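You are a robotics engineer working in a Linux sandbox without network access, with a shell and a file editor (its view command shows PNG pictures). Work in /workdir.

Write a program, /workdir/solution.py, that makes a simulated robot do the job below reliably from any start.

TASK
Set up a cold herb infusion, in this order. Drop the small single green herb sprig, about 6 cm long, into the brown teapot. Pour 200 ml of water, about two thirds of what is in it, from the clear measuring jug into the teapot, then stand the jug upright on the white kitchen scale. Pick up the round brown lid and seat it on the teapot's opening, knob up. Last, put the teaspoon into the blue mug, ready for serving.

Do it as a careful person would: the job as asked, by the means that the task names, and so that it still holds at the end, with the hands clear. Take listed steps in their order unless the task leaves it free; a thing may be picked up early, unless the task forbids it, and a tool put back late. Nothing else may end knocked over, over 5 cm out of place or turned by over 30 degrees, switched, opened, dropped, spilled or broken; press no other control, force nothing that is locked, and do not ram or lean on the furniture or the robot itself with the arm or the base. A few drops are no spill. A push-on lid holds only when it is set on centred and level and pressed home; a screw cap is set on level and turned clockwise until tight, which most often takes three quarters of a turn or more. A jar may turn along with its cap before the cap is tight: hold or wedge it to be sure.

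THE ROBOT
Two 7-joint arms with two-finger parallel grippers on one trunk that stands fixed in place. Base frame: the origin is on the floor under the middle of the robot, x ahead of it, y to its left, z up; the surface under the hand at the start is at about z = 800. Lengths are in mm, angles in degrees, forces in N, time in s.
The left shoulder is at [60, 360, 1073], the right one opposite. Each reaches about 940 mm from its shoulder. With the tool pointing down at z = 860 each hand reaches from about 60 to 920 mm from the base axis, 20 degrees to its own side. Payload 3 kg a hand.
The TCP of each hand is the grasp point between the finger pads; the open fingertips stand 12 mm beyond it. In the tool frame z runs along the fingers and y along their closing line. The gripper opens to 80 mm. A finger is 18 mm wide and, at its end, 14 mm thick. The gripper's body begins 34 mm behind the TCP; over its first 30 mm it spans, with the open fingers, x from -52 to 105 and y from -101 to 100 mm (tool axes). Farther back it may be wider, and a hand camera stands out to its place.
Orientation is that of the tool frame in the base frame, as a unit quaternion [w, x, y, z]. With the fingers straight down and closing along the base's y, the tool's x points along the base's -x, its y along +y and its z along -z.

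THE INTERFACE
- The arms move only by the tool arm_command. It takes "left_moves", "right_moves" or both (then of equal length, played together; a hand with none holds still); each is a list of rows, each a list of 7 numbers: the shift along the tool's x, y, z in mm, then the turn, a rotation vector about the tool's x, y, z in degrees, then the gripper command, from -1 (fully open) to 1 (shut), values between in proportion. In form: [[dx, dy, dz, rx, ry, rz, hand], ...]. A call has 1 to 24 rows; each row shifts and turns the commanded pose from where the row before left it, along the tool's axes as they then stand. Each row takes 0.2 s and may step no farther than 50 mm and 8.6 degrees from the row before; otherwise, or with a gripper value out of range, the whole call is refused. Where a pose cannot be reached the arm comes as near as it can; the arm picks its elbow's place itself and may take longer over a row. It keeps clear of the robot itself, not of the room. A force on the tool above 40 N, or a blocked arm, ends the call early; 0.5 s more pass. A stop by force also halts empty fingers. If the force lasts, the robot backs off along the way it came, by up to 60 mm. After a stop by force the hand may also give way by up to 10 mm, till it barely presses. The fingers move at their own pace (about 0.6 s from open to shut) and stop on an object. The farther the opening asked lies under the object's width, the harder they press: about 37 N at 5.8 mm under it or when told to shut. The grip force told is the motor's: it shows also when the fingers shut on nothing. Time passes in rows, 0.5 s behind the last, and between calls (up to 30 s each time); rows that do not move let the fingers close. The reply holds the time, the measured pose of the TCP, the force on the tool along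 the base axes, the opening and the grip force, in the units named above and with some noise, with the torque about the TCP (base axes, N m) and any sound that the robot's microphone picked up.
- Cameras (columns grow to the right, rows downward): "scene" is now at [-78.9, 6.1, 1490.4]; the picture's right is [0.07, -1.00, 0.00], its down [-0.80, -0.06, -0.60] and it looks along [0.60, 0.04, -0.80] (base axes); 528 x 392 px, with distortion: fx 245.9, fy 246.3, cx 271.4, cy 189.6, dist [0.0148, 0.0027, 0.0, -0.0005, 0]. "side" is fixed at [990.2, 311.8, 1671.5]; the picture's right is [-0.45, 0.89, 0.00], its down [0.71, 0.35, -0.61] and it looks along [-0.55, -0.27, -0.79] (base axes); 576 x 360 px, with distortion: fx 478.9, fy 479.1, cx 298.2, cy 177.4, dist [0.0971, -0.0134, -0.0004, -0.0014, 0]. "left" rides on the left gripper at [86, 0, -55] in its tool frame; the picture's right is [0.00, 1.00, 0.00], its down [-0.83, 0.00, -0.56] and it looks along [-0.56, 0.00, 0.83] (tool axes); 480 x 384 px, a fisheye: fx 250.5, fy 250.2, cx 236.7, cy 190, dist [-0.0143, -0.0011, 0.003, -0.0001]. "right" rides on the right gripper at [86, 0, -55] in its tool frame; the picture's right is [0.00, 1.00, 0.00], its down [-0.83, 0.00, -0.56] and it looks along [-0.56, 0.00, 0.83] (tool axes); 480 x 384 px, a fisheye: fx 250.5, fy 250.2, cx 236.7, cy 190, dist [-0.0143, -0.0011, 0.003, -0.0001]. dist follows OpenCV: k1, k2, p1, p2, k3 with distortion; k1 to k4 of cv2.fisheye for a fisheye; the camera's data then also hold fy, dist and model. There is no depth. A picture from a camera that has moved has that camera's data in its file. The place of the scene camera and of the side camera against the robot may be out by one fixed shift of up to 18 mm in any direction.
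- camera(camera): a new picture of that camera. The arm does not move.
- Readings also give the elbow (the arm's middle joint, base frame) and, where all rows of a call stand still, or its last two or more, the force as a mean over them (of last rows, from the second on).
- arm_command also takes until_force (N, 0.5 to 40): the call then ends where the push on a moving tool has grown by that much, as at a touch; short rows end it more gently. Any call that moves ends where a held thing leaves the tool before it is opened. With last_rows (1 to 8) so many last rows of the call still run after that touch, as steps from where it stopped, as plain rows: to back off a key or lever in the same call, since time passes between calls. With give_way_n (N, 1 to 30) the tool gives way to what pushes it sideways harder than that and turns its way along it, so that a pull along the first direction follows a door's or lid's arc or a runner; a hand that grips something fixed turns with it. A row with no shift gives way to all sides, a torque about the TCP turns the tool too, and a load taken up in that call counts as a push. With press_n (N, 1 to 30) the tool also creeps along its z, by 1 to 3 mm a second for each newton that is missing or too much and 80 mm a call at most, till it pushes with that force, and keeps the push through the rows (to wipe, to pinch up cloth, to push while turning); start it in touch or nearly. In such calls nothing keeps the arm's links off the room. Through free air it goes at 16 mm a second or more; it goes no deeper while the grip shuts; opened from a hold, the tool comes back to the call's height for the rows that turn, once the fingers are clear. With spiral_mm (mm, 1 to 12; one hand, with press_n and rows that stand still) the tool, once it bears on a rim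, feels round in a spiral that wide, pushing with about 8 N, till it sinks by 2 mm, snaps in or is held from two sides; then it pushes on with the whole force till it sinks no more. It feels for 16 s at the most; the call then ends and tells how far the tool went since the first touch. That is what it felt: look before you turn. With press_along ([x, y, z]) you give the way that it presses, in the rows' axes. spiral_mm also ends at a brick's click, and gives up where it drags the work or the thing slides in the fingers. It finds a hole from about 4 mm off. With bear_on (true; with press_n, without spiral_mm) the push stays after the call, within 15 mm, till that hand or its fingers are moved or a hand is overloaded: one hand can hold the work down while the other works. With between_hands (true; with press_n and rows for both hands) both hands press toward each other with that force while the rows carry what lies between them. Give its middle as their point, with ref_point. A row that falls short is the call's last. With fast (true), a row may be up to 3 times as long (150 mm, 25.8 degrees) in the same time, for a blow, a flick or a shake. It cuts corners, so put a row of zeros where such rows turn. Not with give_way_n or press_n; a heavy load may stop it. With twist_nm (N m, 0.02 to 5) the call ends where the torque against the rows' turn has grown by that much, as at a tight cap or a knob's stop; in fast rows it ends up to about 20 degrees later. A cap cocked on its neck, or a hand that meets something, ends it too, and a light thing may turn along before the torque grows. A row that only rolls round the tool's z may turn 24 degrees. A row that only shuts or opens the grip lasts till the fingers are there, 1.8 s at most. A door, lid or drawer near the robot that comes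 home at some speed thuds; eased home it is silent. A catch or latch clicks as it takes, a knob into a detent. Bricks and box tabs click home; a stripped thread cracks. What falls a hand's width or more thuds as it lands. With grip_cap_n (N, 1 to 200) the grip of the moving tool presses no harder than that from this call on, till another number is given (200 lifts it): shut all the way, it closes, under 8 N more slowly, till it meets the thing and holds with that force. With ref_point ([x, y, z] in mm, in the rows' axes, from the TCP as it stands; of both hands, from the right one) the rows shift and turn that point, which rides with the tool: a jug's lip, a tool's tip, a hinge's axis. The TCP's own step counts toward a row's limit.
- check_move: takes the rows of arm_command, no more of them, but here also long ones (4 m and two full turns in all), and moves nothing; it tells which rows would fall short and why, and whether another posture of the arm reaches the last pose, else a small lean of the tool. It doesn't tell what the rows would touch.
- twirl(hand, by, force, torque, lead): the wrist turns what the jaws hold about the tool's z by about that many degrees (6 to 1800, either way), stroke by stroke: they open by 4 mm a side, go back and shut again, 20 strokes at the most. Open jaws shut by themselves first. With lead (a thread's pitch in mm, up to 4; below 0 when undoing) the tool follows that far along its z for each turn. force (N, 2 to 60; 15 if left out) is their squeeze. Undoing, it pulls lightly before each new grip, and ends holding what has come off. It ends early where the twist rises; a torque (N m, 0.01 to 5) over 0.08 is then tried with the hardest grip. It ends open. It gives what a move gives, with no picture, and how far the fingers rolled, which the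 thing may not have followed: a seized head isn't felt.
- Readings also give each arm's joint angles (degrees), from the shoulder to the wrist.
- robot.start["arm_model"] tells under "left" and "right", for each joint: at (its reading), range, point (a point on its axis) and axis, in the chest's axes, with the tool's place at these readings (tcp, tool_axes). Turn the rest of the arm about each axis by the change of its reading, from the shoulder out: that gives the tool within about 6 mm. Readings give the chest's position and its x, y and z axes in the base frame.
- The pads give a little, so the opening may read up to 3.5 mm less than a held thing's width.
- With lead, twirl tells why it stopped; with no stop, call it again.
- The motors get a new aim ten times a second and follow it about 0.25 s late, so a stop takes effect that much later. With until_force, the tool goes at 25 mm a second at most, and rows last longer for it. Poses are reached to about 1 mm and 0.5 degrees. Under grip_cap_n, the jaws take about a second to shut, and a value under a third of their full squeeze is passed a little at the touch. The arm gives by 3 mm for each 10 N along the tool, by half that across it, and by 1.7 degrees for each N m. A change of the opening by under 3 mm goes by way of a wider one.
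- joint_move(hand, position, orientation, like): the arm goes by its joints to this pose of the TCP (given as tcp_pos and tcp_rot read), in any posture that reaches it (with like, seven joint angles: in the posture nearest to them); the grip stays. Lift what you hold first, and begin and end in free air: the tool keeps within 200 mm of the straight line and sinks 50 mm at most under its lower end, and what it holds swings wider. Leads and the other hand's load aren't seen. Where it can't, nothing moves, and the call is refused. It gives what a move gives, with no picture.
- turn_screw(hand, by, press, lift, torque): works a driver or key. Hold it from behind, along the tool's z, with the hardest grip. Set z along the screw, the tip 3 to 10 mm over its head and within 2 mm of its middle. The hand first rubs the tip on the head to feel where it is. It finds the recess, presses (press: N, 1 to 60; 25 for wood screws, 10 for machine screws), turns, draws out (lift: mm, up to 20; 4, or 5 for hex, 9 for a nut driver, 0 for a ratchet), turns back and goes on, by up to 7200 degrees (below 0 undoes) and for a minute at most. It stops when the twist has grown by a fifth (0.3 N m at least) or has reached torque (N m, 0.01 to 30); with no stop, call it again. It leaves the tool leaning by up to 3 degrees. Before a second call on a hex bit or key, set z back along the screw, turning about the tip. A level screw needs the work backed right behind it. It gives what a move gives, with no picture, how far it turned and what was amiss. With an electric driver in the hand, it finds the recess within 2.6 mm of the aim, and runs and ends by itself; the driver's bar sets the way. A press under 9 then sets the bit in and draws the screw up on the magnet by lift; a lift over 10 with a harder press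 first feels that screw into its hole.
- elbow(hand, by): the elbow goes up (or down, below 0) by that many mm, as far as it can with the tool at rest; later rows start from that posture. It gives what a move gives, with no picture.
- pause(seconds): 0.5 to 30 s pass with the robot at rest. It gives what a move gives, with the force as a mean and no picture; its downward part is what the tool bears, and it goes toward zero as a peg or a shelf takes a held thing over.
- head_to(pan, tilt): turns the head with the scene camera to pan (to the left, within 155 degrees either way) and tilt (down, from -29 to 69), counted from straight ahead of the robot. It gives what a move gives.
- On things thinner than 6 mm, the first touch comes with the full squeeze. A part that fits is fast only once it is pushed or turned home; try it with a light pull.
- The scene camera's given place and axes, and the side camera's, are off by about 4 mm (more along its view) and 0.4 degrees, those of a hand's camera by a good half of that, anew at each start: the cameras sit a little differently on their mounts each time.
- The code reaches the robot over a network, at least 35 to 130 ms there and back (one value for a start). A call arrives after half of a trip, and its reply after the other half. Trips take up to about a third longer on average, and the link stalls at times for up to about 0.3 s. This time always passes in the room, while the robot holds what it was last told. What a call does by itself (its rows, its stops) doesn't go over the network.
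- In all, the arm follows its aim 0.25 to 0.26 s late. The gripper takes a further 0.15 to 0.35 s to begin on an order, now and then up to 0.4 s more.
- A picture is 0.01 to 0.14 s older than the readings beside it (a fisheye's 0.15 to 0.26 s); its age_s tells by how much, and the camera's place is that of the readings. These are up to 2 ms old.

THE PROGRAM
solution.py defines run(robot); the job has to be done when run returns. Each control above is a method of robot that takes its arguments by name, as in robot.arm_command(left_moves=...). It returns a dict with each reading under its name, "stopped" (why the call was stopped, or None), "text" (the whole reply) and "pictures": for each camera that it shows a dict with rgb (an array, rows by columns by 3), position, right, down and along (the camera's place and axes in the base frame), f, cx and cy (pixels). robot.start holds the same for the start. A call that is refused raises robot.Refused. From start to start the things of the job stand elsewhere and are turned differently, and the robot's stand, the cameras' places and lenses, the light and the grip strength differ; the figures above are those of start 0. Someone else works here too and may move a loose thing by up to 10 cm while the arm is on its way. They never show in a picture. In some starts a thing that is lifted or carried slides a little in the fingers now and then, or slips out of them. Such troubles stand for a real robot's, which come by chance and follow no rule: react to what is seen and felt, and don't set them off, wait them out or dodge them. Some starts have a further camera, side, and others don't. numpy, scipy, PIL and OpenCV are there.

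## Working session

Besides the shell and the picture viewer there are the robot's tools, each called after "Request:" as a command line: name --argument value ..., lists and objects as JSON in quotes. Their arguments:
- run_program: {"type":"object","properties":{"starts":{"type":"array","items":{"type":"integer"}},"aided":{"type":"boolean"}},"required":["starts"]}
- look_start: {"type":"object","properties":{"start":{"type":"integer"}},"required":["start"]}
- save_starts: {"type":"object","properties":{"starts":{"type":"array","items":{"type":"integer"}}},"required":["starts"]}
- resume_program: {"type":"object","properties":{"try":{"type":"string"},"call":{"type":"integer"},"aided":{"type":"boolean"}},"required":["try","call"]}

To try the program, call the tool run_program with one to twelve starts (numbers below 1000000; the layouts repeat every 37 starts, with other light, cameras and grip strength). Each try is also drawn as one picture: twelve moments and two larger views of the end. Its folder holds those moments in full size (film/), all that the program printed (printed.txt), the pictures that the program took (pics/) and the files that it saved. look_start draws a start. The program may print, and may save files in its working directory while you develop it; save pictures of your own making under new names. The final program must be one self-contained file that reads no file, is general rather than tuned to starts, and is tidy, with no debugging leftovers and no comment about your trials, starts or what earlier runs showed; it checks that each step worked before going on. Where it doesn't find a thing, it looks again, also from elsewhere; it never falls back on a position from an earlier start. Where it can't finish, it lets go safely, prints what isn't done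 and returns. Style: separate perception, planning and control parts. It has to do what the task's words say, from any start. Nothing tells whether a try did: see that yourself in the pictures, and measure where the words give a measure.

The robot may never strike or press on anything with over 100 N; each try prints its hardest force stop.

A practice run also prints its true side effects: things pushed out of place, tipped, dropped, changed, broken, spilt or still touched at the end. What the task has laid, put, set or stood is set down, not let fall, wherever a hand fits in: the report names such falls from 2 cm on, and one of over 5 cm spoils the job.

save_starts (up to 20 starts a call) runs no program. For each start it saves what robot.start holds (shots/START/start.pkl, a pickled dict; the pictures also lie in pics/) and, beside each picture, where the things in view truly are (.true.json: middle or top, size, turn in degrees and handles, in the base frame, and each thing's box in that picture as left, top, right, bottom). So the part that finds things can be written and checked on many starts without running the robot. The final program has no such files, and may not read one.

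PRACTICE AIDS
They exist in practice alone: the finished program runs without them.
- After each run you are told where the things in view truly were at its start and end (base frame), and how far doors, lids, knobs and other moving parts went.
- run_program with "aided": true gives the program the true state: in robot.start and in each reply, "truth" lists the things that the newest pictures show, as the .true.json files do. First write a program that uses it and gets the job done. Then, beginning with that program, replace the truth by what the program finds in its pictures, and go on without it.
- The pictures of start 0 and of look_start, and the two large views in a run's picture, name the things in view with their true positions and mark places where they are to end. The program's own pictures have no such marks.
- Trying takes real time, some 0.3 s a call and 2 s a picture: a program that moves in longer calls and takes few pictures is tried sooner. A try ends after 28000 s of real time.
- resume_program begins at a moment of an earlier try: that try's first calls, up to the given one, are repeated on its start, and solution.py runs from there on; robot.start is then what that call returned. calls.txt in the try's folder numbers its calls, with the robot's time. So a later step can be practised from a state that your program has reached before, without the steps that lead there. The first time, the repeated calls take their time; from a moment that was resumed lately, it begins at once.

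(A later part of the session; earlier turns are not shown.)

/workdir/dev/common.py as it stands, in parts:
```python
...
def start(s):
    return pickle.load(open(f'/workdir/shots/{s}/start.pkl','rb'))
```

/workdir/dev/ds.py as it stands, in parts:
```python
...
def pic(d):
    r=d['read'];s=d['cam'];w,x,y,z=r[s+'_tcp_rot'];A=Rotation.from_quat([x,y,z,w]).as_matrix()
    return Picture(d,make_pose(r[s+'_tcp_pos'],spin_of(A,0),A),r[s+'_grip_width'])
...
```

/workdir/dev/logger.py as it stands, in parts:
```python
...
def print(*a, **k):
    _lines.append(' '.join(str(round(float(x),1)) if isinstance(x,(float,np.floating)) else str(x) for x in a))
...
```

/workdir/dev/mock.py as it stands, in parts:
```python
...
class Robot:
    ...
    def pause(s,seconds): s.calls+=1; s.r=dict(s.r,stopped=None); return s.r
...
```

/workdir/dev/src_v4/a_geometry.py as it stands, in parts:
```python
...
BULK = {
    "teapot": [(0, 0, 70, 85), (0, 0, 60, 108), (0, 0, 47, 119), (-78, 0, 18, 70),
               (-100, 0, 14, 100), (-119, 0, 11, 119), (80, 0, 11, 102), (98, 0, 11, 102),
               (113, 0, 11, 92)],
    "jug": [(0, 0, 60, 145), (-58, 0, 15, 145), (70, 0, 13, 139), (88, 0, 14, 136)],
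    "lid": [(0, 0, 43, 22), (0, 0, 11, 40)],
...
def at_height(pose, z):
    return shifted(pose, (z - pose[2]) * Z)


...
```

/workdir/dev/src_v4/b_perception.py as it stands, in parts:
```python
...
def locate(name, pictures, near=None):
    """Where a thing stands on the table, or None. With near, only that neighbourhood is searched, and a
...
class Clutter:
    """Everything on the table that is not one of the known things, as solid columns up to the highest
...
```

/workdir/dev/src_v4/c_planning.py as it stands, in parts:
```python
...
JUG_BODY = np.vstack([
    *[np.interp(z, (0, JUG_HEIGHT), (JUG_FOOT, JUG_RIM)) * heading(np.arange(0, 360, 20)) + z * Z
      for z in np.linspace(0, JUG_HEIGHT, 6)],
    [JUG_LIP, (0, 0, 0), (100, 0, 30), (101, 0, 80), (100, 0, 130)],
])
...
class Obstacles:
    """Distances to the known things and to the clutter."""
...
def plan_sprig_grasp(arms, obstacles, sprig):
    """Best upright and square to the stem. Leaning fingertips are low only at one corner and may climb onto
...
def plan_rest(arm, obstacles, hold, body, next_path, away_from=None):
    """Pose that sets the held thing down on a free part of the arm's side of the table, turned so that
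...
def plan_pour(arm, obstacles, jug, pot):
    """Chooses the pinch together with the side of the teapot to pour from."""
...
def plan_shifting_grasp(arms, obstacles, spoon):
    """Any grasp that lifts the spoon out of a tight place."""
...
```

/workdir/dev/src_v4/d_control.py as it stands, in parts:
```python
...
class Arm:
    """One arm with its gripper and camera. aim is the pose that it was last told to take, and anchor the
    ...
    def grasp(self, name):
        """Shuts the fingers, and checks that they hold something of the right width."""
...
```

Request:
run_program --starts '[12,32,10,14,15,18,22,23,25,27]' --aided true

```text
start 12: the program ran to its end; ended at 427 s after 235 calls; force stops 0; side effects: none; picture: runs/024_start12/film.png
truly, at the start (base frame, mm): marjoram sprig middle [478.0, 75.0, 806.0], turned 38.0 degrees; teapot middle [696.0, 0.0, 859.0], turned 0.0 degrees; measuring jug middle [526.0, 207.0, 872.0], turned -166.0 degrees; kitchen scale pan top [578.0, 400.0, 818.0], turned -90.0 degrees; teapot lid middle [485.0, -34.0, 820.0], turned -22.0 degrees; teaspoon middle [498.0, -263.0, 807.0], turned 31.0 degrees; mug middle [676.0, -264.0, 847.0], turned 54.0 degrees; kitchen scale tare button middle [474.0, 345.0, 819.0], slid to -0.0 (shut 0.0, open 2.0); kitchen scale middle [560.0, 400.0, 809.0], turned -90.0 degrees; bottle cap middle [758.0, 405.0, 913.0], turned 3.0 degrees; lemon sign middle [844.0, 260.0, 928.0], turned -84.0 degrees; rose jar clasp middle [804.0, 162.0, 910.0], turned to 9.0 degrees (shut 184.0, open 9.0); bottle cap middle [803.0, 349.0, 913.0], turned 162.0 degrees; dropper cap middle [755.0, 447.0, 875.0], turned -117.0 degrees; bottle cap middle [797.0, 391.0,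 894.0], turned 108.0 degrees
truly, at the end (base frame, mm): marjoram sprig middle [708.0, 1.0, 834.0], turned 42.0 degrees; teapot middle [696.0, 0.0, 859.0], turned 0.0 degrees; measuring jug middle [571.0, 386.0, 890.0], turned -116.0 degrees; kitchen scale pan top [578.0, 400.0, 818.0], turned -90.0 degrees; teapot lid middle [700.0, 0.0, 929.0], turned -20.0 degrees; teaspoon middle [664.0, -268.0, 865.0], turned -74.0 degrees; mug middle [676.0, -264.0, 847.0], turned 54.0 degrees; kitchen scale tare button middle [474.0, 345.0, 819.0], slid to -0.0 (shut 0.0, open 2.0); kitchen scale middle [560.0, 400.0, 809.0], turned -90.0 degrees; bottle cap middle [758.0, 405.0, 913.0], turned 3.0 degrees; flour scoop middle [610.0, -455.0, 821.0], turned 174.0 degrees; dropper cap middle [755.0, 447.0, 875.0], turned -117.0 degrees; dropper cap middle [783.0, 472.0, 875.0], turned -134.0 degrees; dropper cap middle [795.0, 430.0, 875.0], turned 73.0 degrees; bottle cap middle [803.0, 349.0, 913.0], turned 162.0 degrees; bottle cap middle [797.0, 391.0, 894.0], turned 108.0 degrees
truly, parts that move: kitchen scale tare button slides from 0 (shut) to 2 (open) mm: -0 at the start, -0 to -0 on the way, -0 at the end; rose jar clasp turns from 184 (shut) to 9 (open) degrees: 9 at the start, 9 to 9 on the way, 9 at the end; chamomile jar clasp turns from 184 (shut) to 9 (open) degrees: 9 at the start, 9 to 9 on the way, 9 at the end; rose jar lid turns from 0 (shut) to 221 (open) degrees: 221 at the start, 221 to 221 on the way, 221 at the end; bottle drawer slides from 0 (shut) to 310 (open) mm: 0 at the start, 0 to 0 on the way, 0 at the end; packing drawer slides from 0 (shut) to 310 (open) mm: 0 at the start, 0 to 0 on the way, 0 at the end
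The scale shows 261 g: about 199 ml have left the jug. | All four steps are done.

start 32: the program ran to its end; ended at 766 s after 432 calls; force stops 0; side effects: none; picture: runs/024_start32/film.png
truly, at the start (base frame, mm): marjoram sprig middle [454.0, 80.0, 806.0], turned 114.0 degrees; teapot middle [696.0, 50.0, 859.0], turned 0.0 degrees; measuring jug middle [651.0, 213.0, 872.0], turned 170.0 degrees; kitchen scale pan top [578.0, 450.0, 818.0], turned -90.0 degrees; teapot lid middle [488.0, -18.0, 820.0], turned 3.0 degrees; teaspoon middle [603.0, -180.0, 807.0], turned 117.0 degrees; mug middle [492.0, -212.0, 847.0], turned 95.0 degrees; flour scoop middle [610.0, -405.0, 821.0], turned 174.0 degrees; lemon sign middle [844.0, 310.0, 928.0], turned -84.0 degrees; rose jar clasp middle [804.0, 212.0, 910.0], turned to 9.0 degrees (shut 184.0, open 9.0); ramekin middle [810.0, -200.0, 823.0], turned -90.0 degrees
truly, at the end (base frame, mm): marjoram sprig middle [688.0, 41.0, 832.0], turned 96.0 degrees; teapot middle [696.0, 50.0, 859.0], turned 0.0 degrees; measuring jug middle [575.0, 434.0, 890.0], turned -116.0 degrees; kitchen scale pan top [578.0, 450.0, 818.0], turned -90.0 degrees; teapot lid middle [700.0, 49.0, 929.0], turned -27.0 degrees; teaspoon middle [479.0, -229.0, 866.0], turned -32.0 degrees; mug middle [488.0, -214.0, 847.0], turned 100.0 degrees; kitchen scale tare button middle [474.0, 395.0, 819.0], slid to -0.0 (shut 0.0, open 2.0); kitchen scale middle [560.0, 450.0, 809.0], turned -90.0 degrees; bottle cap middle [758.0, 455.0, 913.0], turned 3.0 degrees; flour scoop middle [610.0, -405.0, 821.0], turned 174.0 degrees; dropper cap middle [755.0, 497.0, 875.0], turned -117.0 degrees; bottle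 cap middle [803.0, 399.0, 913.0], turned 162.0 degrees; bottle cap middle [797.0, 441.0, 894.0], turned 108.0 degrees; dropper cap middle [795.0, 480.0, 875.0], turned 73.0 degrees; dropper cap middle [783.0, 522.0, 875.0], turned -134.0 degrees
truly, parts that move: rose jar clasp turns from 184 (shut) to 9 (open) degrees: 9 at the start, 9 to 9 on the way, 9 at the end; kitchen scale tare button slides from 0 (shut) to 2 (open) mm: -0 at the start, -0 to -0 on the way, -0 at the end; chamomile jar clasp turns from 184 (shut) to 9 (open) degrees: 9 at the start, 9 to 9 on the way, 9 at the end; rose jar lid turns from 0 (shut) to 221 (open) degrees: 221 at the start, 221 to 221 on the way, 221 at the end; bottle drawer slides from 0 (shut) to 310 (open) mm: 0 at the start, 0 to 0 on the way, 0 at the end; packing drawer slides from 0 (shut) to 310 (open) mm: 0 at the start, 0 to 0 on the way, 0 at the end
Setback: the fingers missed the sprig: they shut to 0.0 mm. | Setback: the sprig is no longer in the hand. | Setback: the fingers missed the sprig: they shut to 0.0 mm. | The scale shows 258 g: about 202 ml have left the jug. | All four steps are done.

start 10: the program ran to its end; ended at 433 s after 231 calls; force stops 0; side effects: none; picture: runs/024_start10/film.png
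truly, at the start (base frame, mm): marjoram sprig middle [408.0, -92.0, 806.0], turned 32.0 degrees; teapot middle [646.0, 0.0, 859.0], turned 0.0 degrees; measuring jug middle [615.0, 155.0, 872.0], turned -173.0 degrees; kitchen scale pan top [528.0, 400.0, 818.0], turned -90.0 degrees; teapot lid middle [414.0, 45.0, 820.0], turned -55.0 degrees; teaspoon middle [407.0, -238.0, 807.0], turned 59.0 degrees; mug middle [606.0, -157.0, 847.0], turned 176.0 degrees; lemon sign middle [794.0, 260.0, 928.0], turned -84.0 degrees; bottle cap middle [707.0, 405.0, 913.0], turned 3.0 degrees; bottle cap middle [753.0, 349.0, 913.0], turned 162.0 degrees; rose jar clasp middle [754.0, 162.0, 910.0], turned to 9.0 degrees (shut 184.0, open 9.0); rose sign middle [833.0, 173.0, 929.0], turned -90.0 degrees; bottle cap middle [747.0, 391.0, 894.0], turned 108.0 degrees; dropper cap middle [705.0, 447.0, 875.0], turned -117.0 degrees; dropper cap middle [795.0, 348.0, 875.0], turned 160.0 degrees; dropper cap middle [745.0, 430.0, 875.0], turned 73.0 degrees
truly, at the end (base frame, mm): marjoram sprig middle [668.0, -28.0, 834.0], turned -131.0 degrees; teapot middle [646.0, 0.0, 859.0], turned 0.0 degrees; measuring jug middle [519.0, 409.0, 890.0], turned 135.0 degrees; kitchen scale pan top [528.0, 400.0, 818.0], turned -90.0 degrees; teapot lid middle [648.0, 0.0, 929.0], turned -58.0 degrees; teaspoon middle [630.0, -142.0, 868.0], turned -105.0 degrees; mug middle [606.0, -157.0, 847.0], turned 176.0 degrees; bottle cap middle [707.0, 405.0, 913.0], turned 3.0 degrees; dropper cap middle [705.0, 447.0, 875.0], turned -117.0 degrees; kitchen scale middle [510.0, 400.0, 809.0], turned -90.0 degrees; dropper cap middle [733.0, 473.0, 875.0], turned -134.0 degrees; flour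 scoop middle [560.0, -455.0, 821.0], turned 174.0 degrees; kitchen scale tare button middle [424.0, 345.0, 819.0], slid to -0.0 (shut 0.0, open 2.0); bottle cap middle [753.0, 349.0, 913.0], turned 162.0 degrees; dropper cap middle [745.0, 430.0, 875.0], turned 73.0 degrees; bottle cap middle [747.0, 391.0, 894.0], turned 108.0 degrees
truly, parts that move: rose jar clasp turns from 184 (shut) to 9 (open) degrees: 9 at the start, 9 to 9 on the way, 9 at the end; kitchen scale tare button slides from 0 (shut) to 2 (open) mm: -0 at the start, -0 to -0 on the way, -0 at the end; chamomile jar clasp turns from 184 (shut) to 9 (open) degrees: 9 at the start, 9 to 9 on the way, 9 at the end; rose jar lid turns from 0 (shut) to 221 (open) degrees: 221 at the start, 221 to 221 on the way, 221 at the end; bottle drawer slides from 0 (shut) to 310 (open) mm: 0 at the start, 0 to 0 on the way, 0 at the end; packing drawer slides from 0 (shut) to 310 (open) mm: 0 at the start, 0 to 0 on the way, 0 at the end
The scale shows 258 g: about 202 ml have left the jug. | All four steps are done.

start 14: the program ran to its end; ended at 523 s after 277 calls; force stops 0; side effects: none; picture: runs/024_start14/film.png
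truly, at the start (base frame, mm): marjoram sprig middle [387.0, 104.0, 806.0], turned -89.0 degrees; teapot middle [646.0, 0.0, 859.0], turned 0.0 degrees; measuring jug middle [624.0, 157.0, 872.0], turned 180.0 degrees; kitchen scale pan top [528.0, 400.0, 818.0], turned -90.0 degrees; teapot lid middle [420.0, -57.0, 820.0], turned 64.0 degrees; teaspoon middle [565.0, -144.0, 807.0], turned -139.0 degrees; mug middle [530.0, -309.0, 847.0], turned 5.0 degrees; lemon sign middle [794.0, 260.0, 928.0], turned -84.0 degrees; rose sign middle [833.0, 172.0, 929.0], turned -90.0 degrees; rose jar clasp middle [754.0, 162.0, 910.0], turned to 9.0 degrees (shut 184.0, open 9.0); bottle cap middle [753.0, 349.0, 913.0], turned 162.0 degrees; bottle cap middle [708.0, 405.0, 913.0], turned 3.0 degrees; bottle cap middle [747.0, 391.0, 894.0], turned 108.0 degrees; dropper cap middle [795.0, 348.0, 875.0], turned 160.0 degrees; dropper cap middle [705.0, 447.0, 875.0], turned -117.0 degrees; lemon jar middle [791.0, 265.0, 876.0], turned -90.0 degrees
truly, at the end (base frame, mm): marjoram sprig middle [645.0, 19.0, 835.0], turned 152.0 degrees; teapot middle [646.0, 0.0, 859.0], turned 0.0 degrees; measuring jug middle [531.0, 381.0, 890.0], turned -105.0 degrees; kitchen scale pan top [528.0, 400.0, 818.0], turned -90.0 degrees; teapot lid middle [647.0, 0.0, 930.0], turned 66.0 degrees; teaspoon middle [498.0, -306.0, 867.0], turned -30.0 degrees; mug middle [530.0, -309.0, 847.0], turned 5.0 degrees; bottle cap middle [708.0, 405.0, 913.0], turned 3.0 degrees; dropper cap middle [705.0, 447.0, 875.0], turned -117.0 degrees; kitchen scale middle [510.0, 400.0, 809.0], turned -90.0 degrees; dropper cap middle [733.0, 472.0, 875.0], turned -134.0 degrees; flour scoop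 middle [560.0, -455.0, 821.0], turned 174.0 degrees; kitchen scale tare button middle [424.0, 345.0, 819.0], slid to -0.0 (shut 0.0, open 2.0); bottle cap middle [753.0, 349.0, 913.0], turned 162.0 degrees; dropper cap middle [745.0, 430.0, 875.0], turned 73.0 degrees; bottle cap middle [747.0, 391.0, 894.0], turned 108.0 degrees
truly, parts that move: rose jar clasp turns from 184 (shut) to 9 (open) degrees: 9 at the start, 9 to 9 on the way, 9 at the end; kitchen scale tare button slides from 0 (shut) to 2 (open) mm: -0 at the start, -0 to -0 on the way, -0 at the end; chamomile jar clasp turns from 184 (shut) to 9 (open) degrees: 9 at the start, 9 to 9 on the way, 9 at the end; rose jar lid turns from 0 (shut) to 221 (open) degrees: 221 at the start, 221 to 221 on the way, 221 at the end; bottle drawer slides from 0 (shut) to 310 (open) mm: 0 at the start, 0 to 0 on the way, 0 at the end; packing drawer slides from 0 (shut) to 310 (open) mm: 0 at the start, 0 to 0 on the way, 0 at the end
The scale shows 253 g: about 207 ml have left the jug. | All four steps are done.

start 15: the program ran to its end; ended at 491 s after 278 calls; force stops 0; side effects: none; picture: runs/024_start15/film.png
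truly, at the start (base frame, mm): marjoram sprig middle [411.0, 72.0, 806.0], turned 137.0 degrees; teapot middle [646.0, -50.0, 859.0], turned 0.0 degrees; measuring jug middle [598.0, 131.0, 872.0], turned 167.0 degrees; kitchen scale pan top [528.0, 350.0, 818.0], turned -90.0 degrees; teapot lid middle [414.0, -85.0, 820.0], turned -77.0 degrees; teaspoon middle [652.0, -307.0, 807.0], turned -88.0 degrees; mug middle [450.0, -240.0, 847.0], turned 44.0 degrees; flour scoop middle [560.0, -505.0, 821.0], turned 174.0 degrees; ramekin middle [760.0, -300.0, 823.0], turned -90.0 degrees; bottle cap middle [900.0, -370.0, 906.0], turned -90.0 degrees; dip dish middle [770.0, -430.0, 815.0], turned -90.0 degrees; lemon sign middle [794.0, 210.0, 928.0], turned -84.0 degrees; bottle cap middle [707.0, 355.0, 913.0], turned 3.0 degrees; rose jar clasp middle [754.0, 112.0, 910.0], turned to 9.0 degrees (shut 184.0, open 9.0); bottle cap middle [753.0, 299.0, 913.0], turned 162.0 degrees; bottle cap middle [920.0, -450.0, 887.0], turned -90.0 degrees
truly, at the end (base frame, mm): marjoram sprig middle [648.0, -29.0, 834.0], turned -171.0 degrees; teapot middle [646.0, -50.0, 859.0], turned 0.0 degrees; measuring jug middle [523.0, 341.0, 890.0], turned -130.0 degrees; kitchen scale pan top [528.0, 350.0, 818.0], turned -90.0 degrees; teapot lid middle [650.0, -51.0, 929.0], turned -76.0 degrees; teaspoon middle [431.0, -241.0, 866.0], turned -61.0 degrees; mug middle [450.0, -240.0, 847.0], turned 44.0 degrees; bottle cap middle [707.0, 355.0, 913.0], turned 3.0 degrees; dropper cap middle [705.0, 397.0, 875.0], turned -117.0 degrees; dropper cap middle [733.0, 422.0, 875.0], turned -134.0 degrees; kitchen scale middle [510.0, 350.0, 809.0], turned -90.0 degrees;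 dropper cap middle [745.0, 380.0, 875.0], turned 73.0 degrees; flour scoop middle [560.0, -505.0, 821.0], turned 174.0 degrees; kitchen scale tare button middle [424.0, 295.0, 819.0], slid to -0.0 (shut 0.0, open 2.0); bottle cap middle [747.0, 341.0, 894.0], turned 108.0 degrees; bottle cap middle [753.0, 299.0, 913.0], turned 162.0 degrees
truly, parts that move: rose jar clasp turns from 184 (shut) to 9 (open) degrees: 9 at the start, 9 to 9 on the way, 9 at the end; kitchen scale tare button slides from 0 (shut) to 2 (open) mm: -0 at the start, -0 to -0 on the way, -0 at the end; chamomile jar clasp turns from 184 (shut) to 9 (open) degrees: 9 at the start, 9 to 9 on the way, 9 at the end; lavender jar clasp turns from 184 (shut) to 9 (open) degrees: 9 at the start, 9 to 9 on the way, 9 at the end; bottle drawer slides from 0 (shut) to 310 (open) mm: 0 at the start, 0 to 0 on the way, 0 at the end; rose jar lid turns from 0 (shut) to 221 (open) degrees: 221 at the start, 221 to 221 on the way, 221 at the end; packing drawer slides from 0 (shut) to 310 (open) mm: 0 at the start, 0 to 0 on the way, 0 at the end
The scale shows 261 g: about 199 ml have left the jug. | All four steps are done.

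start 18: the program ran to its end; ended at 418 s after 232 calls; force stops 0; side effects: none; picture: runs/024_start18/film.png
truly, at the start (base frame, mm): marjoram sprig middle [443.0, 138.0, 806.0], turned -26.0 degrees; teapot middle [646.0, 0.0, 859.0], turned 0.0 degrees; measuring jug middle [560.0, 195.0, 872.0], turned -90.0 degrees; kitchen scale pan top [528.0, 400.0, 818.0], turned -90.0 degrees; teapot lid middle [435.0, -108.0, 820.0], turned 129.0 degrees; teaspoon middle [455.0, -319.0, 807.0], turned 128.0 degrees; mug middle [620.0, -160.0, 847.0], turned -135.0 degrees; lemon sign middle [794.0, 260.0, 928.0], turned -84.0 degrees; rose jar clasp middle [754.0, 162.0, 910.0], turned to 9.0 degrees (shut 184.0, open 9.0); rose sign middle [833.0, 172.0, 929.0], turned -90.0 degrees; bottle cap middle [753.0, 349.0, 913.0], turned 162.0 degrees; bottle cap middle [708.0, 405.0, 913.0], turned 3.0 degrees; bottle cap middle [747.0, 391.0, 894.0], turned 108.0 degrees; dropper cap middle [795.0, 348.0, 875.0], turned 160.0 degrees; dropper cap middle [705.0, 447.0, 875.0], turned -117.0 degrees; lemon jar middle [791.0, 265.0, 876.0], turned -90.0 degrees
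truly, at the end (base frame, mm): marjoram sprig middle [647.0, 24.0, 834.0], turned -37.0 degrees; teapot middle [646.0, 0.0, 859.0], turned 0.0 degrees; measuring jug middle [525.0, 389.0, 890.0], turned -133.0 degrees; kitchen scale pan top [528.0, 400.0, 818.0], turned -90.0 degrees; teapot lid middle [650.0, 0.0, 929.0], turned 131.0 degrees; teaspoon middle [641.0, -136.0, 867.0], turned -119.0 degrees; mug middle [620.0, -160.0, 847.0], turned -135.0 degrees; bottle cap middle [708.0, 405.0, 913.0], turned 3.0 degrees; dropper cap middle [705.0, 447.0, 875.0], turned -117.0 degrees; kitchen scale middle [510.0, 400.0, 809.0], turned -90.0 degrees; flour scoop middle [560.0, -455.0, 821.0], turned 174.0 degrees; dropper cap middle [733.0, 472.0, 875.0], turned -134.0 degrees; kitchen scale tare button middle [424.0, 345.0, 819.0], slid to -0.0 (shut 0.0, open 2.0); bottle cap middle [753.0, 349.0, 913.0], turned 162.0 degrees; dropper cap middle [745.0, 430.0, 875.0], turned 73.0 degrees; bottle cap middle [747.0, 391.0, 894.0], turned 108.0 degrees
truly, parts that move: rose jar clasp turns from 184 (shut) to 9 (open) degrees: 9 at the start, 9 to 9 on the way, 9 at the end; kitchen scale tare button slides from 0 (shut) to 2 (open) mm: -0 at the start, -0 to -0 on the way, -0 at the end; chamomile jar clasp turns from 184 (shut) to 9 (open) degrees: 9 at the start, 9 to 9 on the way, 9 at the end; rose jar lid turns from 0 (shut) to 221 (open) degrees: 221 at the start, 221 to 221 on the way, 221 at the end; bottle drawer slides from 0 (shut) to 310 (open) mm: 0 at the start, 0 to 0 on the way, 0 at the end; packing drawer slides from 0 (shut) to 310 (open) mm: 0 at the start, 0 to 0 on the way, 0 at the end
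The scale shows 261 g: about 199 ml have left the jug. | All four steps are done.

start 22: the program ran to its end; ended at 636 s after 342 calls; force stops 0; side effects: spilled 14 ml or g; something was spilt; picture: runs/024_start22/film.png
truly, at the start (base frame, mm): marjoram sprig middle [403.0, 232.0, 806.0], turned 35.0 degrees; teapot middle [646.0, 0.0, 859.0], turned 0.0 degrees; measuring jug middle [611.0, 183.0, 872.0], turned -22.0 degrees; kitchen scale pan top [528.0, 400.0, 818.0], turned -90.0 degrees; teapot lid middle [435.0, -17.0, 820.0], turned 145.0 degrees; teaspoon middle [426.0, -162.0, 807.0], turned -75.0 degrees; mug middle [554.0, -306.0, 847.0], turned -121.0 degrees; bottle cap middle [708.0, 405.0, 913.0], turned 3.0 degrees; lemon sign middle [794.0, 260.0, 928.0], turned -84.0 degrees; ramekin middle [760.0, -250.0, 823.0], turned -90.0 degrees; bottle cap middle [753.0, 349.0, 913.0], turned 162.0 degrees; bottle cap middle [900.0, -320.0, 906.0], turned -90.0 degrees; dropper cap middle [705.0, 447.0, 875.0], turned -117.0 degrees; bottle cap middle [747.0, 391.0, 894.0], turned 108.0 degrees; calendula jar middle [856.0, 25.0, 903.0], turned -90.0 degrees; dropper cap middle [745.0, 430.0, 875.0], turned 73.0 degrees
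truly, at the end (base frame, mm): marjoram sprig middle [653.0, 11.0, 833.0], turned 90.0 degrees; teapot middle [646.0, 0.0, 859.0], turned 0.0 degrees; measuring jug middle [529.0, 388.0, 890.0], turned -96.0 degrees; kitchen scale pan top [528.0, 400.0, 818.0], turned -90.0 degrees; teapot lid middle [650.0, -1.0, 929.0], turned 145.0 degrees; teaspoon middle [558.0, -280.0, 866.0], turned -74.0 degrees; mug middle [554.0, -306.0, 847.0], turned -121.0 degrees; bottle cap middle [708.0, 405.0, 913.0], turned 3.0 degrees; dropper cap middle [705.0, 447.0, 875.0], turned -117.0 degrees; kitchen scale middle [510.0, 400.0, 809.0], turned -90.0 degrees; flour scoop middle [560.0, -455.0, 821.0], turned 174.0 degrees; dropper cap middle [733.0, 472.0, 875.0], turned -134.0 degrees; kitchen scale tare button middle [424.0, 345.0, 819.0], slid to -0.0 (shut 0.0, open 2.0); bottle cap middle [753.0, 349.0, 913.0], turned 162.0 degrees; dropper cap middle [745.0, 430.0, 875.0], turned 73.0 degrees; bottle cap middle [747.0, 391.0, 894.0], turned 108.0 degrees
truly, parts that move: kitchen scale tare button slides from 0 (shut) to 2 (open) mm: -0 at the start, -0 to -0 on the way, -0 at the end; rose jar clasp turns from 184 (shut) to 9 (open) degrees: 9 at the start, 8.5 to 9 on the way, 8.5 at the end; chamomile jar clasp turns from 184 (shut) to 9 (open) degrees: 9 at the start, 9 to 9 on the way, 9 at the end; rose jar lid turns from 0 (shut) to 221 (open) degrees: 221 at the start, 221 to 221 on the way, 221 at the end; bottle drawer slides from 0 (shut) to 310 (open) mm: 0 at the start, 0 to 0 on the way, 0 at the end; packing drawer slides from 0 (shut) to 310 (open) mm: 0 at the start, 0 to 0 on the way, 0 at the end
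Setback: the jug has slid down in the fingers. | Setback: the grip on the jug has changed. | The scale shows 257 g: about 203 ml have left the jug. | All four steps are done.

start 23: the program ran to its end; ended at 415 s after 230 calls; force stops 0; side effects: none; picture: runs/024_start23/film.png
truly, at the start (base frame, mm): marjoram sprig middle [391.0, 110.0, 806.0], turned -63.0 degrees; teapot middle [646.0, 0.0, 859.0], turned 0.0 degrees; measuring jug middle [578.0, 189.0, 872.0], turned -74.0 degrees; kitchen scale pan top [528.0, 400.0, 818.0], turned -90.0 degrees; teapot lid middle [412.0, 9.0, 820.0], turned 80.0 degrees; teaspoon middle [440.0, -318.0, 807.0], turned -68.0 degrees; mug middle [567.0, -293.0, 847.0], turned -143.0 degrees; lemon sign middle [794.0, 260.0, 928.0], turned -84.0 degrees; rose sign middle [833.0, 172.0, 929.0], turned -90.0 degrees; rose jar clasp middle [754.0, 162.0, 910.0], turned to 9.0 degrees (shut 184.0, open 9.0); bottle cap middle [753.0, 349.0, 913.0], turned 162.0 degrees; bottle cap middle [708.0, 405.0, 913.0], turned 3.0 degrees; dropper cap middle [795.0, 348.0, 875.0], turned 160.0 degrees; bottle cap middle [747.0, 391.0, 894.0], turned 108.0 degrees; chamomile jar clasp middle [921.0, 88.0, 994.0], turned to 9.0 degrees (shut 184.0, open 9.0); bottle cap middle [822.0, 381.0, 913.0], turned 175.0 degrees
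truly, at the end (base frame, mm): marjoram sprig middle [680.0, 15.0, 835.0], turned -56.0 degrees; teapot middle [646.0, 0.0, 859.0], turned 0.0 degrees; measuring jug middle [528.0, 384.0, 890.0], turned -96.0 degrees; kitchen scale pan top [528.0, 400.0, 818.0], turned -90.0 degrees; teapot lid middle [651.0, 0.0, 929.0], turned 79.0 degrees; teaspoon middle [576.0, -272.0, 866.0], turned -74.0 degrees; mug middle [567.0, -293.0, 847.0], turned -143.0 degrees; bottle cap middle [708.0, 405.0, 913.0], turned 3.0 degrees; dropper cap middle [705.0, 447.0, 875.0], turned -117.0 degrees; kitchen scale middle [510.0, 400.0, 809.0], turned -90.0 degrees; dropper cap middle [733.0, 472.0, 875.0], turned -134.0 degrees; flour scoop middle [560.0, -455.0, 821.0], turned 174.0 degrees; kitchen scale tare button middle [424.0, 345.0, 819.0], slid to -0.0 (shut 0.0, open 2.0); bottle cap middle [753.0, 349.0, 913.0], turned 162.0 degrees; dropper cap middle [745.0, 430.0, 875.0], turned 73.0 degrees; bottle cap middle [747.0, 391.0, 894.0], turned 108.0 degrees
truly, parts that move: rose jar clasp turns from 184 (shut) to 9 (open) degrees: 9 at the start, 9 to 9 on the way, 9 at the end; chamomile jar clasp turns from 184 (shut) to 9 (open) degrees: 9 at the start, 9 to 9 on the way, 9 at the end; kitchen scale tare button slides from 0 (shut) to 2 (open) mm: -0 at the start, -0 to -0 on the way, -0 at the end; rose jar lid turns from 0 (shut) to 221 (open) degrees: 221 at the start, 221 to 221 on the way, 221 at the end; bottle drawer slides from 0 (shut) to 310 (open) mm: 0 at the start, 0 to 0 on the way, 0 at the end; packing drawer slides from 0 (shut) to 310 (open) mm: 0 at the start, 0 to 0 on the way, 0 at the end
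The scale shows 256 g: about 204 ml have left the jug. | All four steps are done.

start 25: the program ran to its end; ended at 422 s after 231 calls; force stops 0; side effects: none; picture: runs/024_start25/film.png
truly, at the start (base frame, mm): marjoram sprig middle [438.0, 220.0, 806.0], turned 28.0 degrees; teapot middle [646.0, 0.0, 859.0], turned 0.0 degrees; measuring jug middle [560.0, 195.0, 872.0], turned -90.0 degrees; kitchen scale pan top [528.0, 400.0, 818.0], turned -90.0 degrees; teapot lid middle [424.0, 7.0, 820.0], turned -100.0 degrees; teaspoon middle [568.0, -202.0, 807.0], turned 131.0 degrees; mug middle [587.0, -336.0, 847.0], turned -169.0 degrees; lemon sign middle [794.0, 260.0, 928.0], turned -84.0 degrees; rose jar clasp middle [754.0, 162.0, 910.0], turned to 9.0 degrees (shut 184.0, open 9.0); kitchen scale tare button middle [424.0, 345.0, 819.0], slid to -0.0 (shut 0.0, open 2.0); rose sign middle [833.0, 172.0, 929.0], turned -90.0 degrees; bottle cap middle [708.0, 405.0, 913.0], turned 3.0 degrees; bottle cap middle [753.0, 349.0, 913.0], turned 162.0 degrees
truly, at the end (base frame, mm): marjoram sprig middle [644.0, -4.0, 834.0], turned 24.0 degrees; teapot middle [646.0, 0.0, 859.0], turned 0.0 degrees; measuring jug middle [528.0, 385.0, 890.0], turned -95.0 degrees; kitchen scale pan top [528.0, 400.0, 818.0], turned -90.0 degrees; teapot lid middle [650.0, 0.0, 929.0], turned -101.0 degrees; teaspoon middle [603.0, -320.0, 866.0], turned -93.0 degrees; mug middle [587.0, -336.0, 847.0], turned -169.0 degrees; bottle cap middle [708.0, 405.0, 913.0], turned 3.0 degrees; dropper cap middle [705.0, 447.0, 875.0], turned -117.0 degrees; kitchen scale middle [510.0, 400.0, 809.0], turned -90.0 degrees; dropper cap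 middle [733.0, 472.0, 875.0], turned -134.0 degrees; flour scoop middle [560.0, -455.0, 821.0], turned 174.0 degrees; kitchen scale tare button middle [424.0, 345.0, 819.0], slid to -0.0 (shut 0.0, open 2.0); bottle cap middle [753.0, 349.0, 913.0], turned 162.0 degrees; dropper cap middle [745.0, 430.0, 875.0], turned 73.0 degrees; bottle cap middle [747.0, 391.0, 894.0], turned 108.0 degrees
truly, parts that move: rose jar clasp turns from 184 (shut) to 9 (open) degrees: 9 at the start, 9 to 9 on the way, 9 at the end; kitchen scale tare button slides from 0 (shut) to 2 (open) mm: -0 at the start, -0 to -0 on the way, -0 at the end; chamomile jar clasp turns from 184 (shut) to 9 (open) degrees: 9 at the start, 9 to 9 on the way, 9 at the end; rose jar lid turns from 0 (shut) to 221 (open) degrees: 221 at the start, 221 to 221 on the way, 221 at the end; bottle drawer slides from 0 (shut) to 310 (open) mm: 0 at the start, 0 to 0 on the way, 0 at the end; packing drawer slides from 0 (shut) to 310 (open) mm: 0 at the start, 0 to 0 on the way, 0 at the end
The scale shows 262 g: about 198 ml have left the jug. | All four steps are done.

start 27: the program did not end by itself; ended at 128 s after 83 calls; force stops 0; side effects: none; picture: runs/024_start27/film.png
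truly, at the start (base frame, mm): marjoram sprig middle [436.0, 292.0, 806.0], turned 104.0 degrees; teapot middle [696.0, 50.0, 859.0], turned 0.0 degrees; measuring jug middle [682.0, 217.0, 872.0], turned -9.0 degrees; kitchen scale pan top [578.0, 450.0, 818.0], turned -90.0 degrees; teapot lid middle [491.0, 138.0, 820.0], turned -90.0 degrees; teaspoon middle [642.0, -141.0, 807.0], turned 91.0 degrees; mug middle [520.0, -227.0, 847.0], turned 2.0 degrees; kitchen scale tare button middle [474.0, 395.0, 819.0], slid to -0.0 (shut 0.0, open 2.0); kitchen scale middle [560.0, 450.0, 809.0], turned -90.0 degrees; rose jar clasp middle [804.0, 212.0, 910.0], turned to 9.0 degrees (shut 184.0, open 9.0); bottle cap middle [758.0, 455.0, 913.0], turned 3.0 degrees; lemon sign middle [844.0, 310.0, 928.0], turned -84.0 degrees; ramekin middle [810.0, -200.0, 823.0], turned -90.0 degrees; bottle cap middle [803.0, 399.0, 913.0], turned 162.0 degrees
truly, at the end (base frame, mm): marjoram sprig middle [705.0, 44.0, 814.0], turned 100.0 degrees; teapot middle [698.0, 49.0, 859.0], turned 1.0 degrees; measuring jug middle [682.0, 217.0, 872.0], turned -9.0 degrees; kitchen scale pan top [578.0, 450.0, 818.0], turned -90.0 degrees; teapot lid middle [491.0, 138.0, 820.0], turned -90.0 degrees; teaspoon middle [642.0, -141.0, 807.0], turned 91.0 degrees; mug middle [520.0, -227.0, 847.0], turned 2.0 degrees; kitchen scale tare button middle [474.0, 395.0, 819.0], slid to -0.0 (shut 0.0, open 2.0); kitchen scale middle [560.0, 450.0, 809.0], turned -90.0 degrees; bottle cap middle [758.0, 455.0, 913.0], turned 3.0 degrees; flour scoop middle [610.0, -405.0, 821.0], turned 174.0 degrees; dropper cap middle [755.0, 497.0, 875.0], turned -117.0 degrees; bottle cap middle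 [803.0, 399.0, 913.0], turned 162.0 degrees; bottle cap middle [797.0, 441.0, 894.0], turned 108.0 degrees; dropper cap middle [783.0, 522.0, 875.0], turned -134.0 degrees; dropper cap middle [795.0, 480.0, 875.0], turned 73.0 degrees
truly, parts that move: kitchen scale tare button slides from 0 (shut) to 2 (open) mm: -0 at the start, -0 to -0 on the way, -0 at the end; rose jar clasp turns from 184 (shut) to 9 (open) degrees: 9 at the start, 9 to 9 on the way, 9 at the end; chamomile jar clasp turns from 184 (shut) to 9 (open) degrees: 9 at the start, 9 to 9 on the way, 9 at the end; rose jar lid turns from 0 (shut) to 221 (open) degrees: 221 at the start, 221 to 221 on the way, 221 at the end; bottle drawer slides from 0 (shut) to 310 (open) mm: 0 at the start, 0 to 0 on the way, 0 at the end
```

```bash
cd /workdir/dev; ls ../runs/024_start27 ../runs/024_start27/pics | head -40 | tr '\n' ' '; echo; cat ../runs/024_start27/printed.txt | tail -20; tail -8 ../runs/024_start27/calls.txt; ls -la --time-style=full-iso ../runs/024_start*/calls.txt | cut -c30-; echo; cat ../runs/024_start22/out.txt | cut -c1-130 | sed -n 5,30p; cat /tmp/mock_all.txt | grep -c .; grep -E "Setback|LIMIT|Stopping|Error" /tmp/mock_all.txt | cut -c1-250; free -m
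```

```text
../runs/024_start27: calls.txt film film.png pics printed.txt solution.py  ../runs/024_start27/pics: 000_left.json 000_left.png 000_right.json 000_right.png 000_scene.json 000_scene.png 000_side.json 000_side.png 006_left.json 006_left.png 009_left.json 009_left.png 012_left.json 012_left.png 016_left.json 016_left.png 021_right.json 021_right.png 024_right.json 024_right.png 028_right.json 028_right.png 031_right.json 031_right.png 037_right.json 037_right.png 042_right.json 042_right.png 054_right.json 054_right.png 063_right.json 
76 119.7 s camera
77 121.5 s arm_command
78 122.5 s pause
79 122.6 s camera
80 123.7 s arm_command
81 124.8 s pause
82 124.8 s camera
83 128.0 s arm_command
 1970-01-01 00:00:00.000000000 +0000 ../runs/024_start10/calls.txt
 1970-01-01 00:00:00.000000000 +0000 ../runs/024_start12/calls.txt
 1970-01-01 00:00:00.000000000 +0000 ../runs/024_start14/calls.txt
 1970-01-01 00:00:00.000000000 +0000 ../runs/024_start15/calls.txt
 1970-01-01 00:00:00.000000000 +0000 ../runs/024_start18/calls.txt
 1970-01-01 00:00:00.000000000 +0000 ../runs/024_start22/calls.txt
 1970-01-01 00:00:00.000000000 +0000 ../runs/024_start23/calls.txt
 1970-01-01 00:00:00.000000000 +0000 ../runs/024_start25/calls.txt
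 1970-01-01 00:00:00.000000000 +0000 ../runs/024_start27/calls.txt
 1970-01-01 00:00:00.000000000 +0000 ../runs/024_start32/calls.txt

# best_grasp right [404. 232. 814.  38.   0.   0.   0.] m1.85 c44
# best_grasp right [404. 232. 814.   8.   0.   0.   0.] m1.66 c30
# touch pick False 0.0
# touch pick False 0.0
# grasp sprig 26.9 33.3
  [47] heard: thud
# plan_pour az-28 spin40 c27 dir82
# grasp jug 4.1 32.9
Setback: the jug has slid down in the fingers.
# touch set_down True 22.2
# plan_pour az-28 spin45 c38 dir82
# grasp jug 3.7 33.4
Setback: the grip on the jug has changed.
# touch set_down False 0.0
# plan_pour az-28 spin50 c36 dir82
# grasp jug 3.9 32.5
# touch stand_jug True 7.5
The scale shows 257 g: about 203 ml have left the jug.
# best_grasp right [434. -17. 838.   0.   0.   0.   0.] m1.89 c32
# best_grasp right [433. -17. 838.   0.   0.   0.   0.] m1.89 c32
# touch pick False 0.0
# touch pick False 0.0
# grasp lid 19.0 33.5
# lid_slip [-2.9  0.2  2.9]
# touch seat_lid True 7.3
# best_grasp right [ 419. -139.  817.  105.    0.   30.   -0.] m1.87 c37
111
10/3 spri 2|Setback: there is no room to look at the sprig.|pour 38|lid_ 30|serv 31
               total        used        free      shared  buff/cache   available
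Mem:            3987         354        3566          13         288        3632
Swap:              0           0           0
```

```bash
cd /workdir/dev; cat > m1.py <<'E'
exec(open('ds.py').read()); exec(open('src/d_control.py').read())
import resource,tracemalloc
def rss(t): print(t,'peak MB',resource.getrusage(resource.RUSAGE_SELF).ru_maxrss//1024,'traced peak',tracemalloc.get_traced_memory()[1]>>20,'t%.1f'%(time.process_time()-T0[0])); tracemalloc.reset_peak(); T0[0]=time.process_time()
T0=[time.process_time()]; tracemalloc.start()
L=pickle.load(open('/workdir/runs/024_start25/log.pkl','rb')); rss('log')
S=[d for d in L if d['tags'][1]=='survey'][:8]
Ps=[pic(d) for d in S]; rss('pics')
T={}
for n in BULK: T[n]=locate(n,Ps[::2]); rss(n)
c=Clutter(Ps,T); rss('clutter')
class R: pass
r=R(); r.start=pickle.load(open('../shots/25/start.pkl','rb'))
arms=[Arm(r,s) for s in('left','right')]
for a in arms: a.aim=a.home; a.reading=dict(a.reading); a.reading[a.side+'_joint angles']=a.home_joints
plan_sprig_grasp(arms,Obstacles(T,c,['sprig']),T['sprig']); rss('sprig plan')
p=plan_pour(arms[0],Obstacles(T,c,['jug']),T['jug'],T['teapot']); rss('pour')
plan_shifting_grasp(arms[1:],Obstacles(T,c,['spoon']),T['spoon']); rss('shift spoon')
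arms[0].aim=at_height(p.hold.grasp(T['jug'],p.spin),1068); plan_rest(arms[0],Obstacles(T,c,['jug']),p.hold,JUG_BODY,pinch_path); rss('rest')
E
python3 m1.py
```

```text
log peak MB 113 traced peak 28 t0.1
pics peak MB 144 traced peak 54 t0.3
teapot peak MB 168 traced peak 75 t2.9
jug peak MB 179 traced peak 87 t2.8
lid peak MB 183 traced peak 89 t1.2
mug peak MB 205 traced peak 112 t2.8
scale peak MB 216 traced peak 123 t1.2
sprig peak MB 227 traced peak 133 t0.1
spoon peak MB 241 traced peak 147 t3.9
clutter peak MB 521 traced peak 372 t6.0
sprig plan peak MB 521 traced peak 191 t2.6
pour peak MB 521 traced peak 181 t3.1
shift spoon peak MB 521 traced peak 265 t2.0
rest peak MB 521 traced peak 163 t1.5
```

```bash
cd /workdir/dev; cat > j4.py <<'E'
import pickle,sys,numpy as np
exec(open('src/a_geometry.py').read())
for n,m,c,r,t in pickle.load(open(f'/workdir/runs/{sys.argv[1]}/trace.pkl','rb')):
    if r['left_grip_force']>10 and r['left_grip_width']<8 and 'jug' in t:
        w,x,y,z=r['left_tcp_rot'];A=Rotation.from_quat([x,y,z,w]).as_matrix(); p=np.array(r['left_tcp_pos']); j=t['jug']
        print(n,m[:5],'t%.1f'%r['time'],p.round().astype(int),'lean%.0f'%np.degrees(np.arccos(-A[2,2])),'F',r['left_wrist_force'][2],'w',r['left_grip_width'],'jug in tool',((np.array(j['centre'])-p)@A).round().astype(int),'tilt',j.get('tilt'),r.get('heard',''))
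E
python3 j4.py 024_start22
```

```text
96 arm_c t181.0 [631 147 913] lean4 F 0.2 w 4.1 jug in tool [-6 40 43] tilt 0 
97 arm_c t184.2 [ 631  146 1068] lean4 F -4.3 w 3.2 jug in tool [-8 40 65] tilt 1 
98 arm_c t188.6 [ 595 -181 1067] lean4 F -4.6 w 3.2 jug in tool [-7 40 66] tilt 1 
99 pause t189.6 [ 595 -181 1067] lean4 F -4.8 w 3.2 jug in tool [-8 40 66] tilt 1 
101 arm_c t195.8 [ 631  147 1006] lean4 F -4.4 w 3.2 jug in tool [-7 40 65] tilt 1 
102 arm_c t197.0 [631 147 960] lean4 F -5.0 w 3.2 jug in tool [-7 40 65] tilt 1 
103 arm_c t200.1 [632 147 936] lean4 F -2.9 w 3.2 jug in tool [-7 40 66] tilt 1 
150 arm_c t279.6 [634 152 914] lean4 F 0.3 w 3.7 jug in tool [-5 40 44] tilt 0 
151 arm_c t282.8 [ 634  152 1068] lean4 F -5.0 w 3.7 jug in tool [-6 40 45] tilt 0 
152 arm_c t287.4 [ 595 -181 1067] lean4 F -5.5 w 3.7 jug in tool [-6 40 45] tilt 0 
153 pause t288.5 [ 595 -181 1067] lean4 F -4.4 w 3.7 jug in tool [-6 40 45] tilt 0 
155 arm_c t290.4 [ 600 -124 1068] lean4 F -4.4 w 3.7 jug in tool [-7 40 45] tilt 0 
156 arm_c t293.9 [ 606 -114 1056] lean35 F -4.1 w 3.7 jug in tool [-6 40 45] tilt 39 
157 arm_c t295.5 [ 610 -101 1049] lean48 F -4.2 w 2.9 jug in tool [-7 40 45] tilt 52 
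158 arm_c t300.1 [ 601 -124 1092] lean4 F -4.0 w 2.9 jug in tool [-7 40 45] tilt 2 
159 arm_c t305.5 [634 153 994] lean4 F -3.0 w 2.9 jug in tool [-7 40 45] tilt 1 
160 arm_c t306.5 [633 153 960] lean4 F -4.0 w 2.9 jug in tool [-7 40 46] tilt 1 
161 arm_c t310.8 [635 152 916] lean4 F -0.4 w 2.9 jug in tool [-7 40 46] tilt 1 
208 arm_c t394.5 [637 157 913] lean4 F 0.1 w 3.9 jug in tool [-6 40 43] tilt 0 
209 arm_c t397.7 [ 637  157 1068] lean4 F -4.1 w 3.9 jug in tool [-6 40 44] tilt 0 
210 arm_c t402.2 [ 594 -182 1066] lean4 F -4.6 w 3.9 jug in tool [-6 40 43] tilt 0 
211 pause t403.3 [ 594 -181 1067] lean4 F -4.6 w 3.9 jug in tool [-6 40 44] tilt 0 
213 arm_c t405.4 [ 601 -125 1068] lean4 F -4.1 w 3.9 jug in tool [-6 40 44] tilt 0 
214 arm_c t409.1 [ 605 -114 1056] lean36 F -4.5 w 3.9 jug in tool [-6 40 44] tilt 40 
215 arm_c t410.7 [ 610 -100 1048] lean48 F -4.7 w 3.9 jug in tool [-6 40 44] tilt 52 
216 arm_c t415.7 [ 616  -85 1048] lean58 F -4.6 w 3.9 jug in tool [-6 40 44] tilt 62 
217 arm_c t419.1 [ 621  -76 1051] lean64 F -3.5 w 3.9 jug in tool [-6 40 43] tilt 68 
218 arm_c t422.3 [ 624  -67 1053] lean70 F -3.9 w 3.8 jug in tool [-6 40 44] tilt 74 
219 pause t426.9 [ 624  -67 1053] lean70 F -3.1 w 3.8 jug in tool [-6 40 44] tilt 74 
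220 arm_c t432.4 [ 600 -126 1092] lean8 F -3.6 w 3.8 jug in tool [-6 40 44] tilt 12 
221 arm_c t433.8 [ 601 -124 1094] lean4 F -2.6 w 3.8 jug in tool [-6 40 44] tilt 0 
222 arm_c t439.4 [ 511  288 1072] lean4 F -2.3 w 3.8 jug in tool [-6 39 44] tilt 0 
223 arm_c t440.7 [ 497  355 1069] lean4 F -2.5 w 3.8 jug in tool [-6 40 44] tilt 0 
224 pause t441.8 [ 497  355 1069] lean4 F -3.1 w 3.8 jug in tool [-6 40 44] tilt 0 
226 arm_c t444.0 [499 357 978] lean4 F -1.6 w 3.8 jug in tool [-6 40 44] tilt 0 
227 arm_c t448.8 [499 357 932] lean4 F -2.7 w 3.8 jug in tool [-6 40 43] tilt 0 
```

```bash
cd /workdir/dev; cat > ../solution.py <<'E'
def run(robot):
    robot.pause(seconds=1)
E
```

```text
(no output)
```

Request:
resume_program --try "024_start22" --call 161

```text
start 22: the program ran to its end; ended at 303 s after 1 calls; force stops 0; side effects: spilled 18 ml or g; measuring jug is still touched; something was spilt; picture: runs/025_start22/film.png
truly, at the start (base frame, mm): marjoram sprig middle [403.0, 232.0, 806.0], turned 35.0 degrees; teapot middle [646.0, 0.0, 859.0], turned 0.0 degrees; measuring jug middle [611.0, 183.0, 872.0], turned -22.0 degrees; kitchen scale pan top [528.0, 400.0, 818.0], turned -90.0 degrees; teapot lid middle [435.0, -17.0, 820.0], turned 145.0 degrees; teaspoon middle [426.0, -162.0, 807.0], turned -75.0 degrees; mug middle [554.0, -306.0, 847.0], turned -121.0 degrees; bottle cap middle [708.0, 405.0, 913.0], turned 3.0 degrees; lemon sign middle [794.0, 260.0, 928.0], turned -84.0 degrees; ramekin middle [760.0, -250.0, 823.0], turned -90.0 degrees; bottle cap middle [753.0, 349.0, 913.0], turned 162.0 degrees; bottle cap middle [900.0, -320.0, 906.0], turned -90.0 degrees; dropper cap middle [705.0, 447.0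, 875.0], turned -117.0 degrees; bottle cap middle [747.0, 391.0, 894.0], turned 108.0 degrees; calendula jar middle [856.0, 25.0, 903.0], turned -90.0 degrees; dropper cap middle [745.0, 430.0, 875.0], turned 73.0 degrees
truly, at the end (base frame, mm): marjoram sprig middle [647.0, -3.0, 814.0], turned 44.0 degrees; teapot middle [646.0, 0.0, 859.0], turned 0.0 degrees; measuring jug middle [609.0, 188.0, 874.0], turned -16.0 degrees; kitchen scale pan top [528.0, 400.0, 818.0], turned -90.0 degrees; teapot lid middle [435.0, -17.0, 820.0], turned 145.0 degrees; teaspoon middle [426.0, -162.0, 807.0], turned -75.0 degrees; mug middle [554.0, -306.0, 847.0], turned -121.0 degrees; rose jar clasp middle [754.0, 162.0, 910.0], turned to 8.4 degrees (shut 184.0, open 9.0); rose jar middle [815.0, 165.0, 878.0], turned -90.0 degrees; lemon sign middle [794.0, 260.0, 928.0], turned -84.0 degrees; lemon jar middle [791.0, 265.0, 876.0], turned -90.0 degrees; rose sign middle [833.0, 172.0, 929.0], turned -93.0 degrees; bottle cap middle [753.0, 349.0, 913.0], turned 162.0 degrees; oil bottle middle [753.0, 349.0, 863.0], turned 162.0 degrees; bottle drawer middle [602.0, 160.0, 678.0], slid to 0.0 (shut 0.0, open 310.0); dropper cap middle [795.0, 348.0, 875.0], turned 160.0 degrees
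truly, parts that move: kitchen scale tare button slides from 0 (shut) to 2 (open) mm: -0 at the start, -0 to -0 on the way, -0 at the end; rose jar clasp turns from 184 (shut) to 9 (open) degrees: 9 at the start, 8.4 to 9 on the way, 8.4 at the end; chamomile jar clasp turns from 184 (shut) to 9 (open) degrees: 9 at the start, 9 to 9 on the way, 9 at the end; rose jar lid turns from 0 (shut) to 221 (open) degrees: 221 at the start, 221 to 221 on the way, 221 at the end; bottle drawer slides from 0 (shut) to 310 (open) mm: 0 at the start, 0 to 0 on the way, 0 at the end
```

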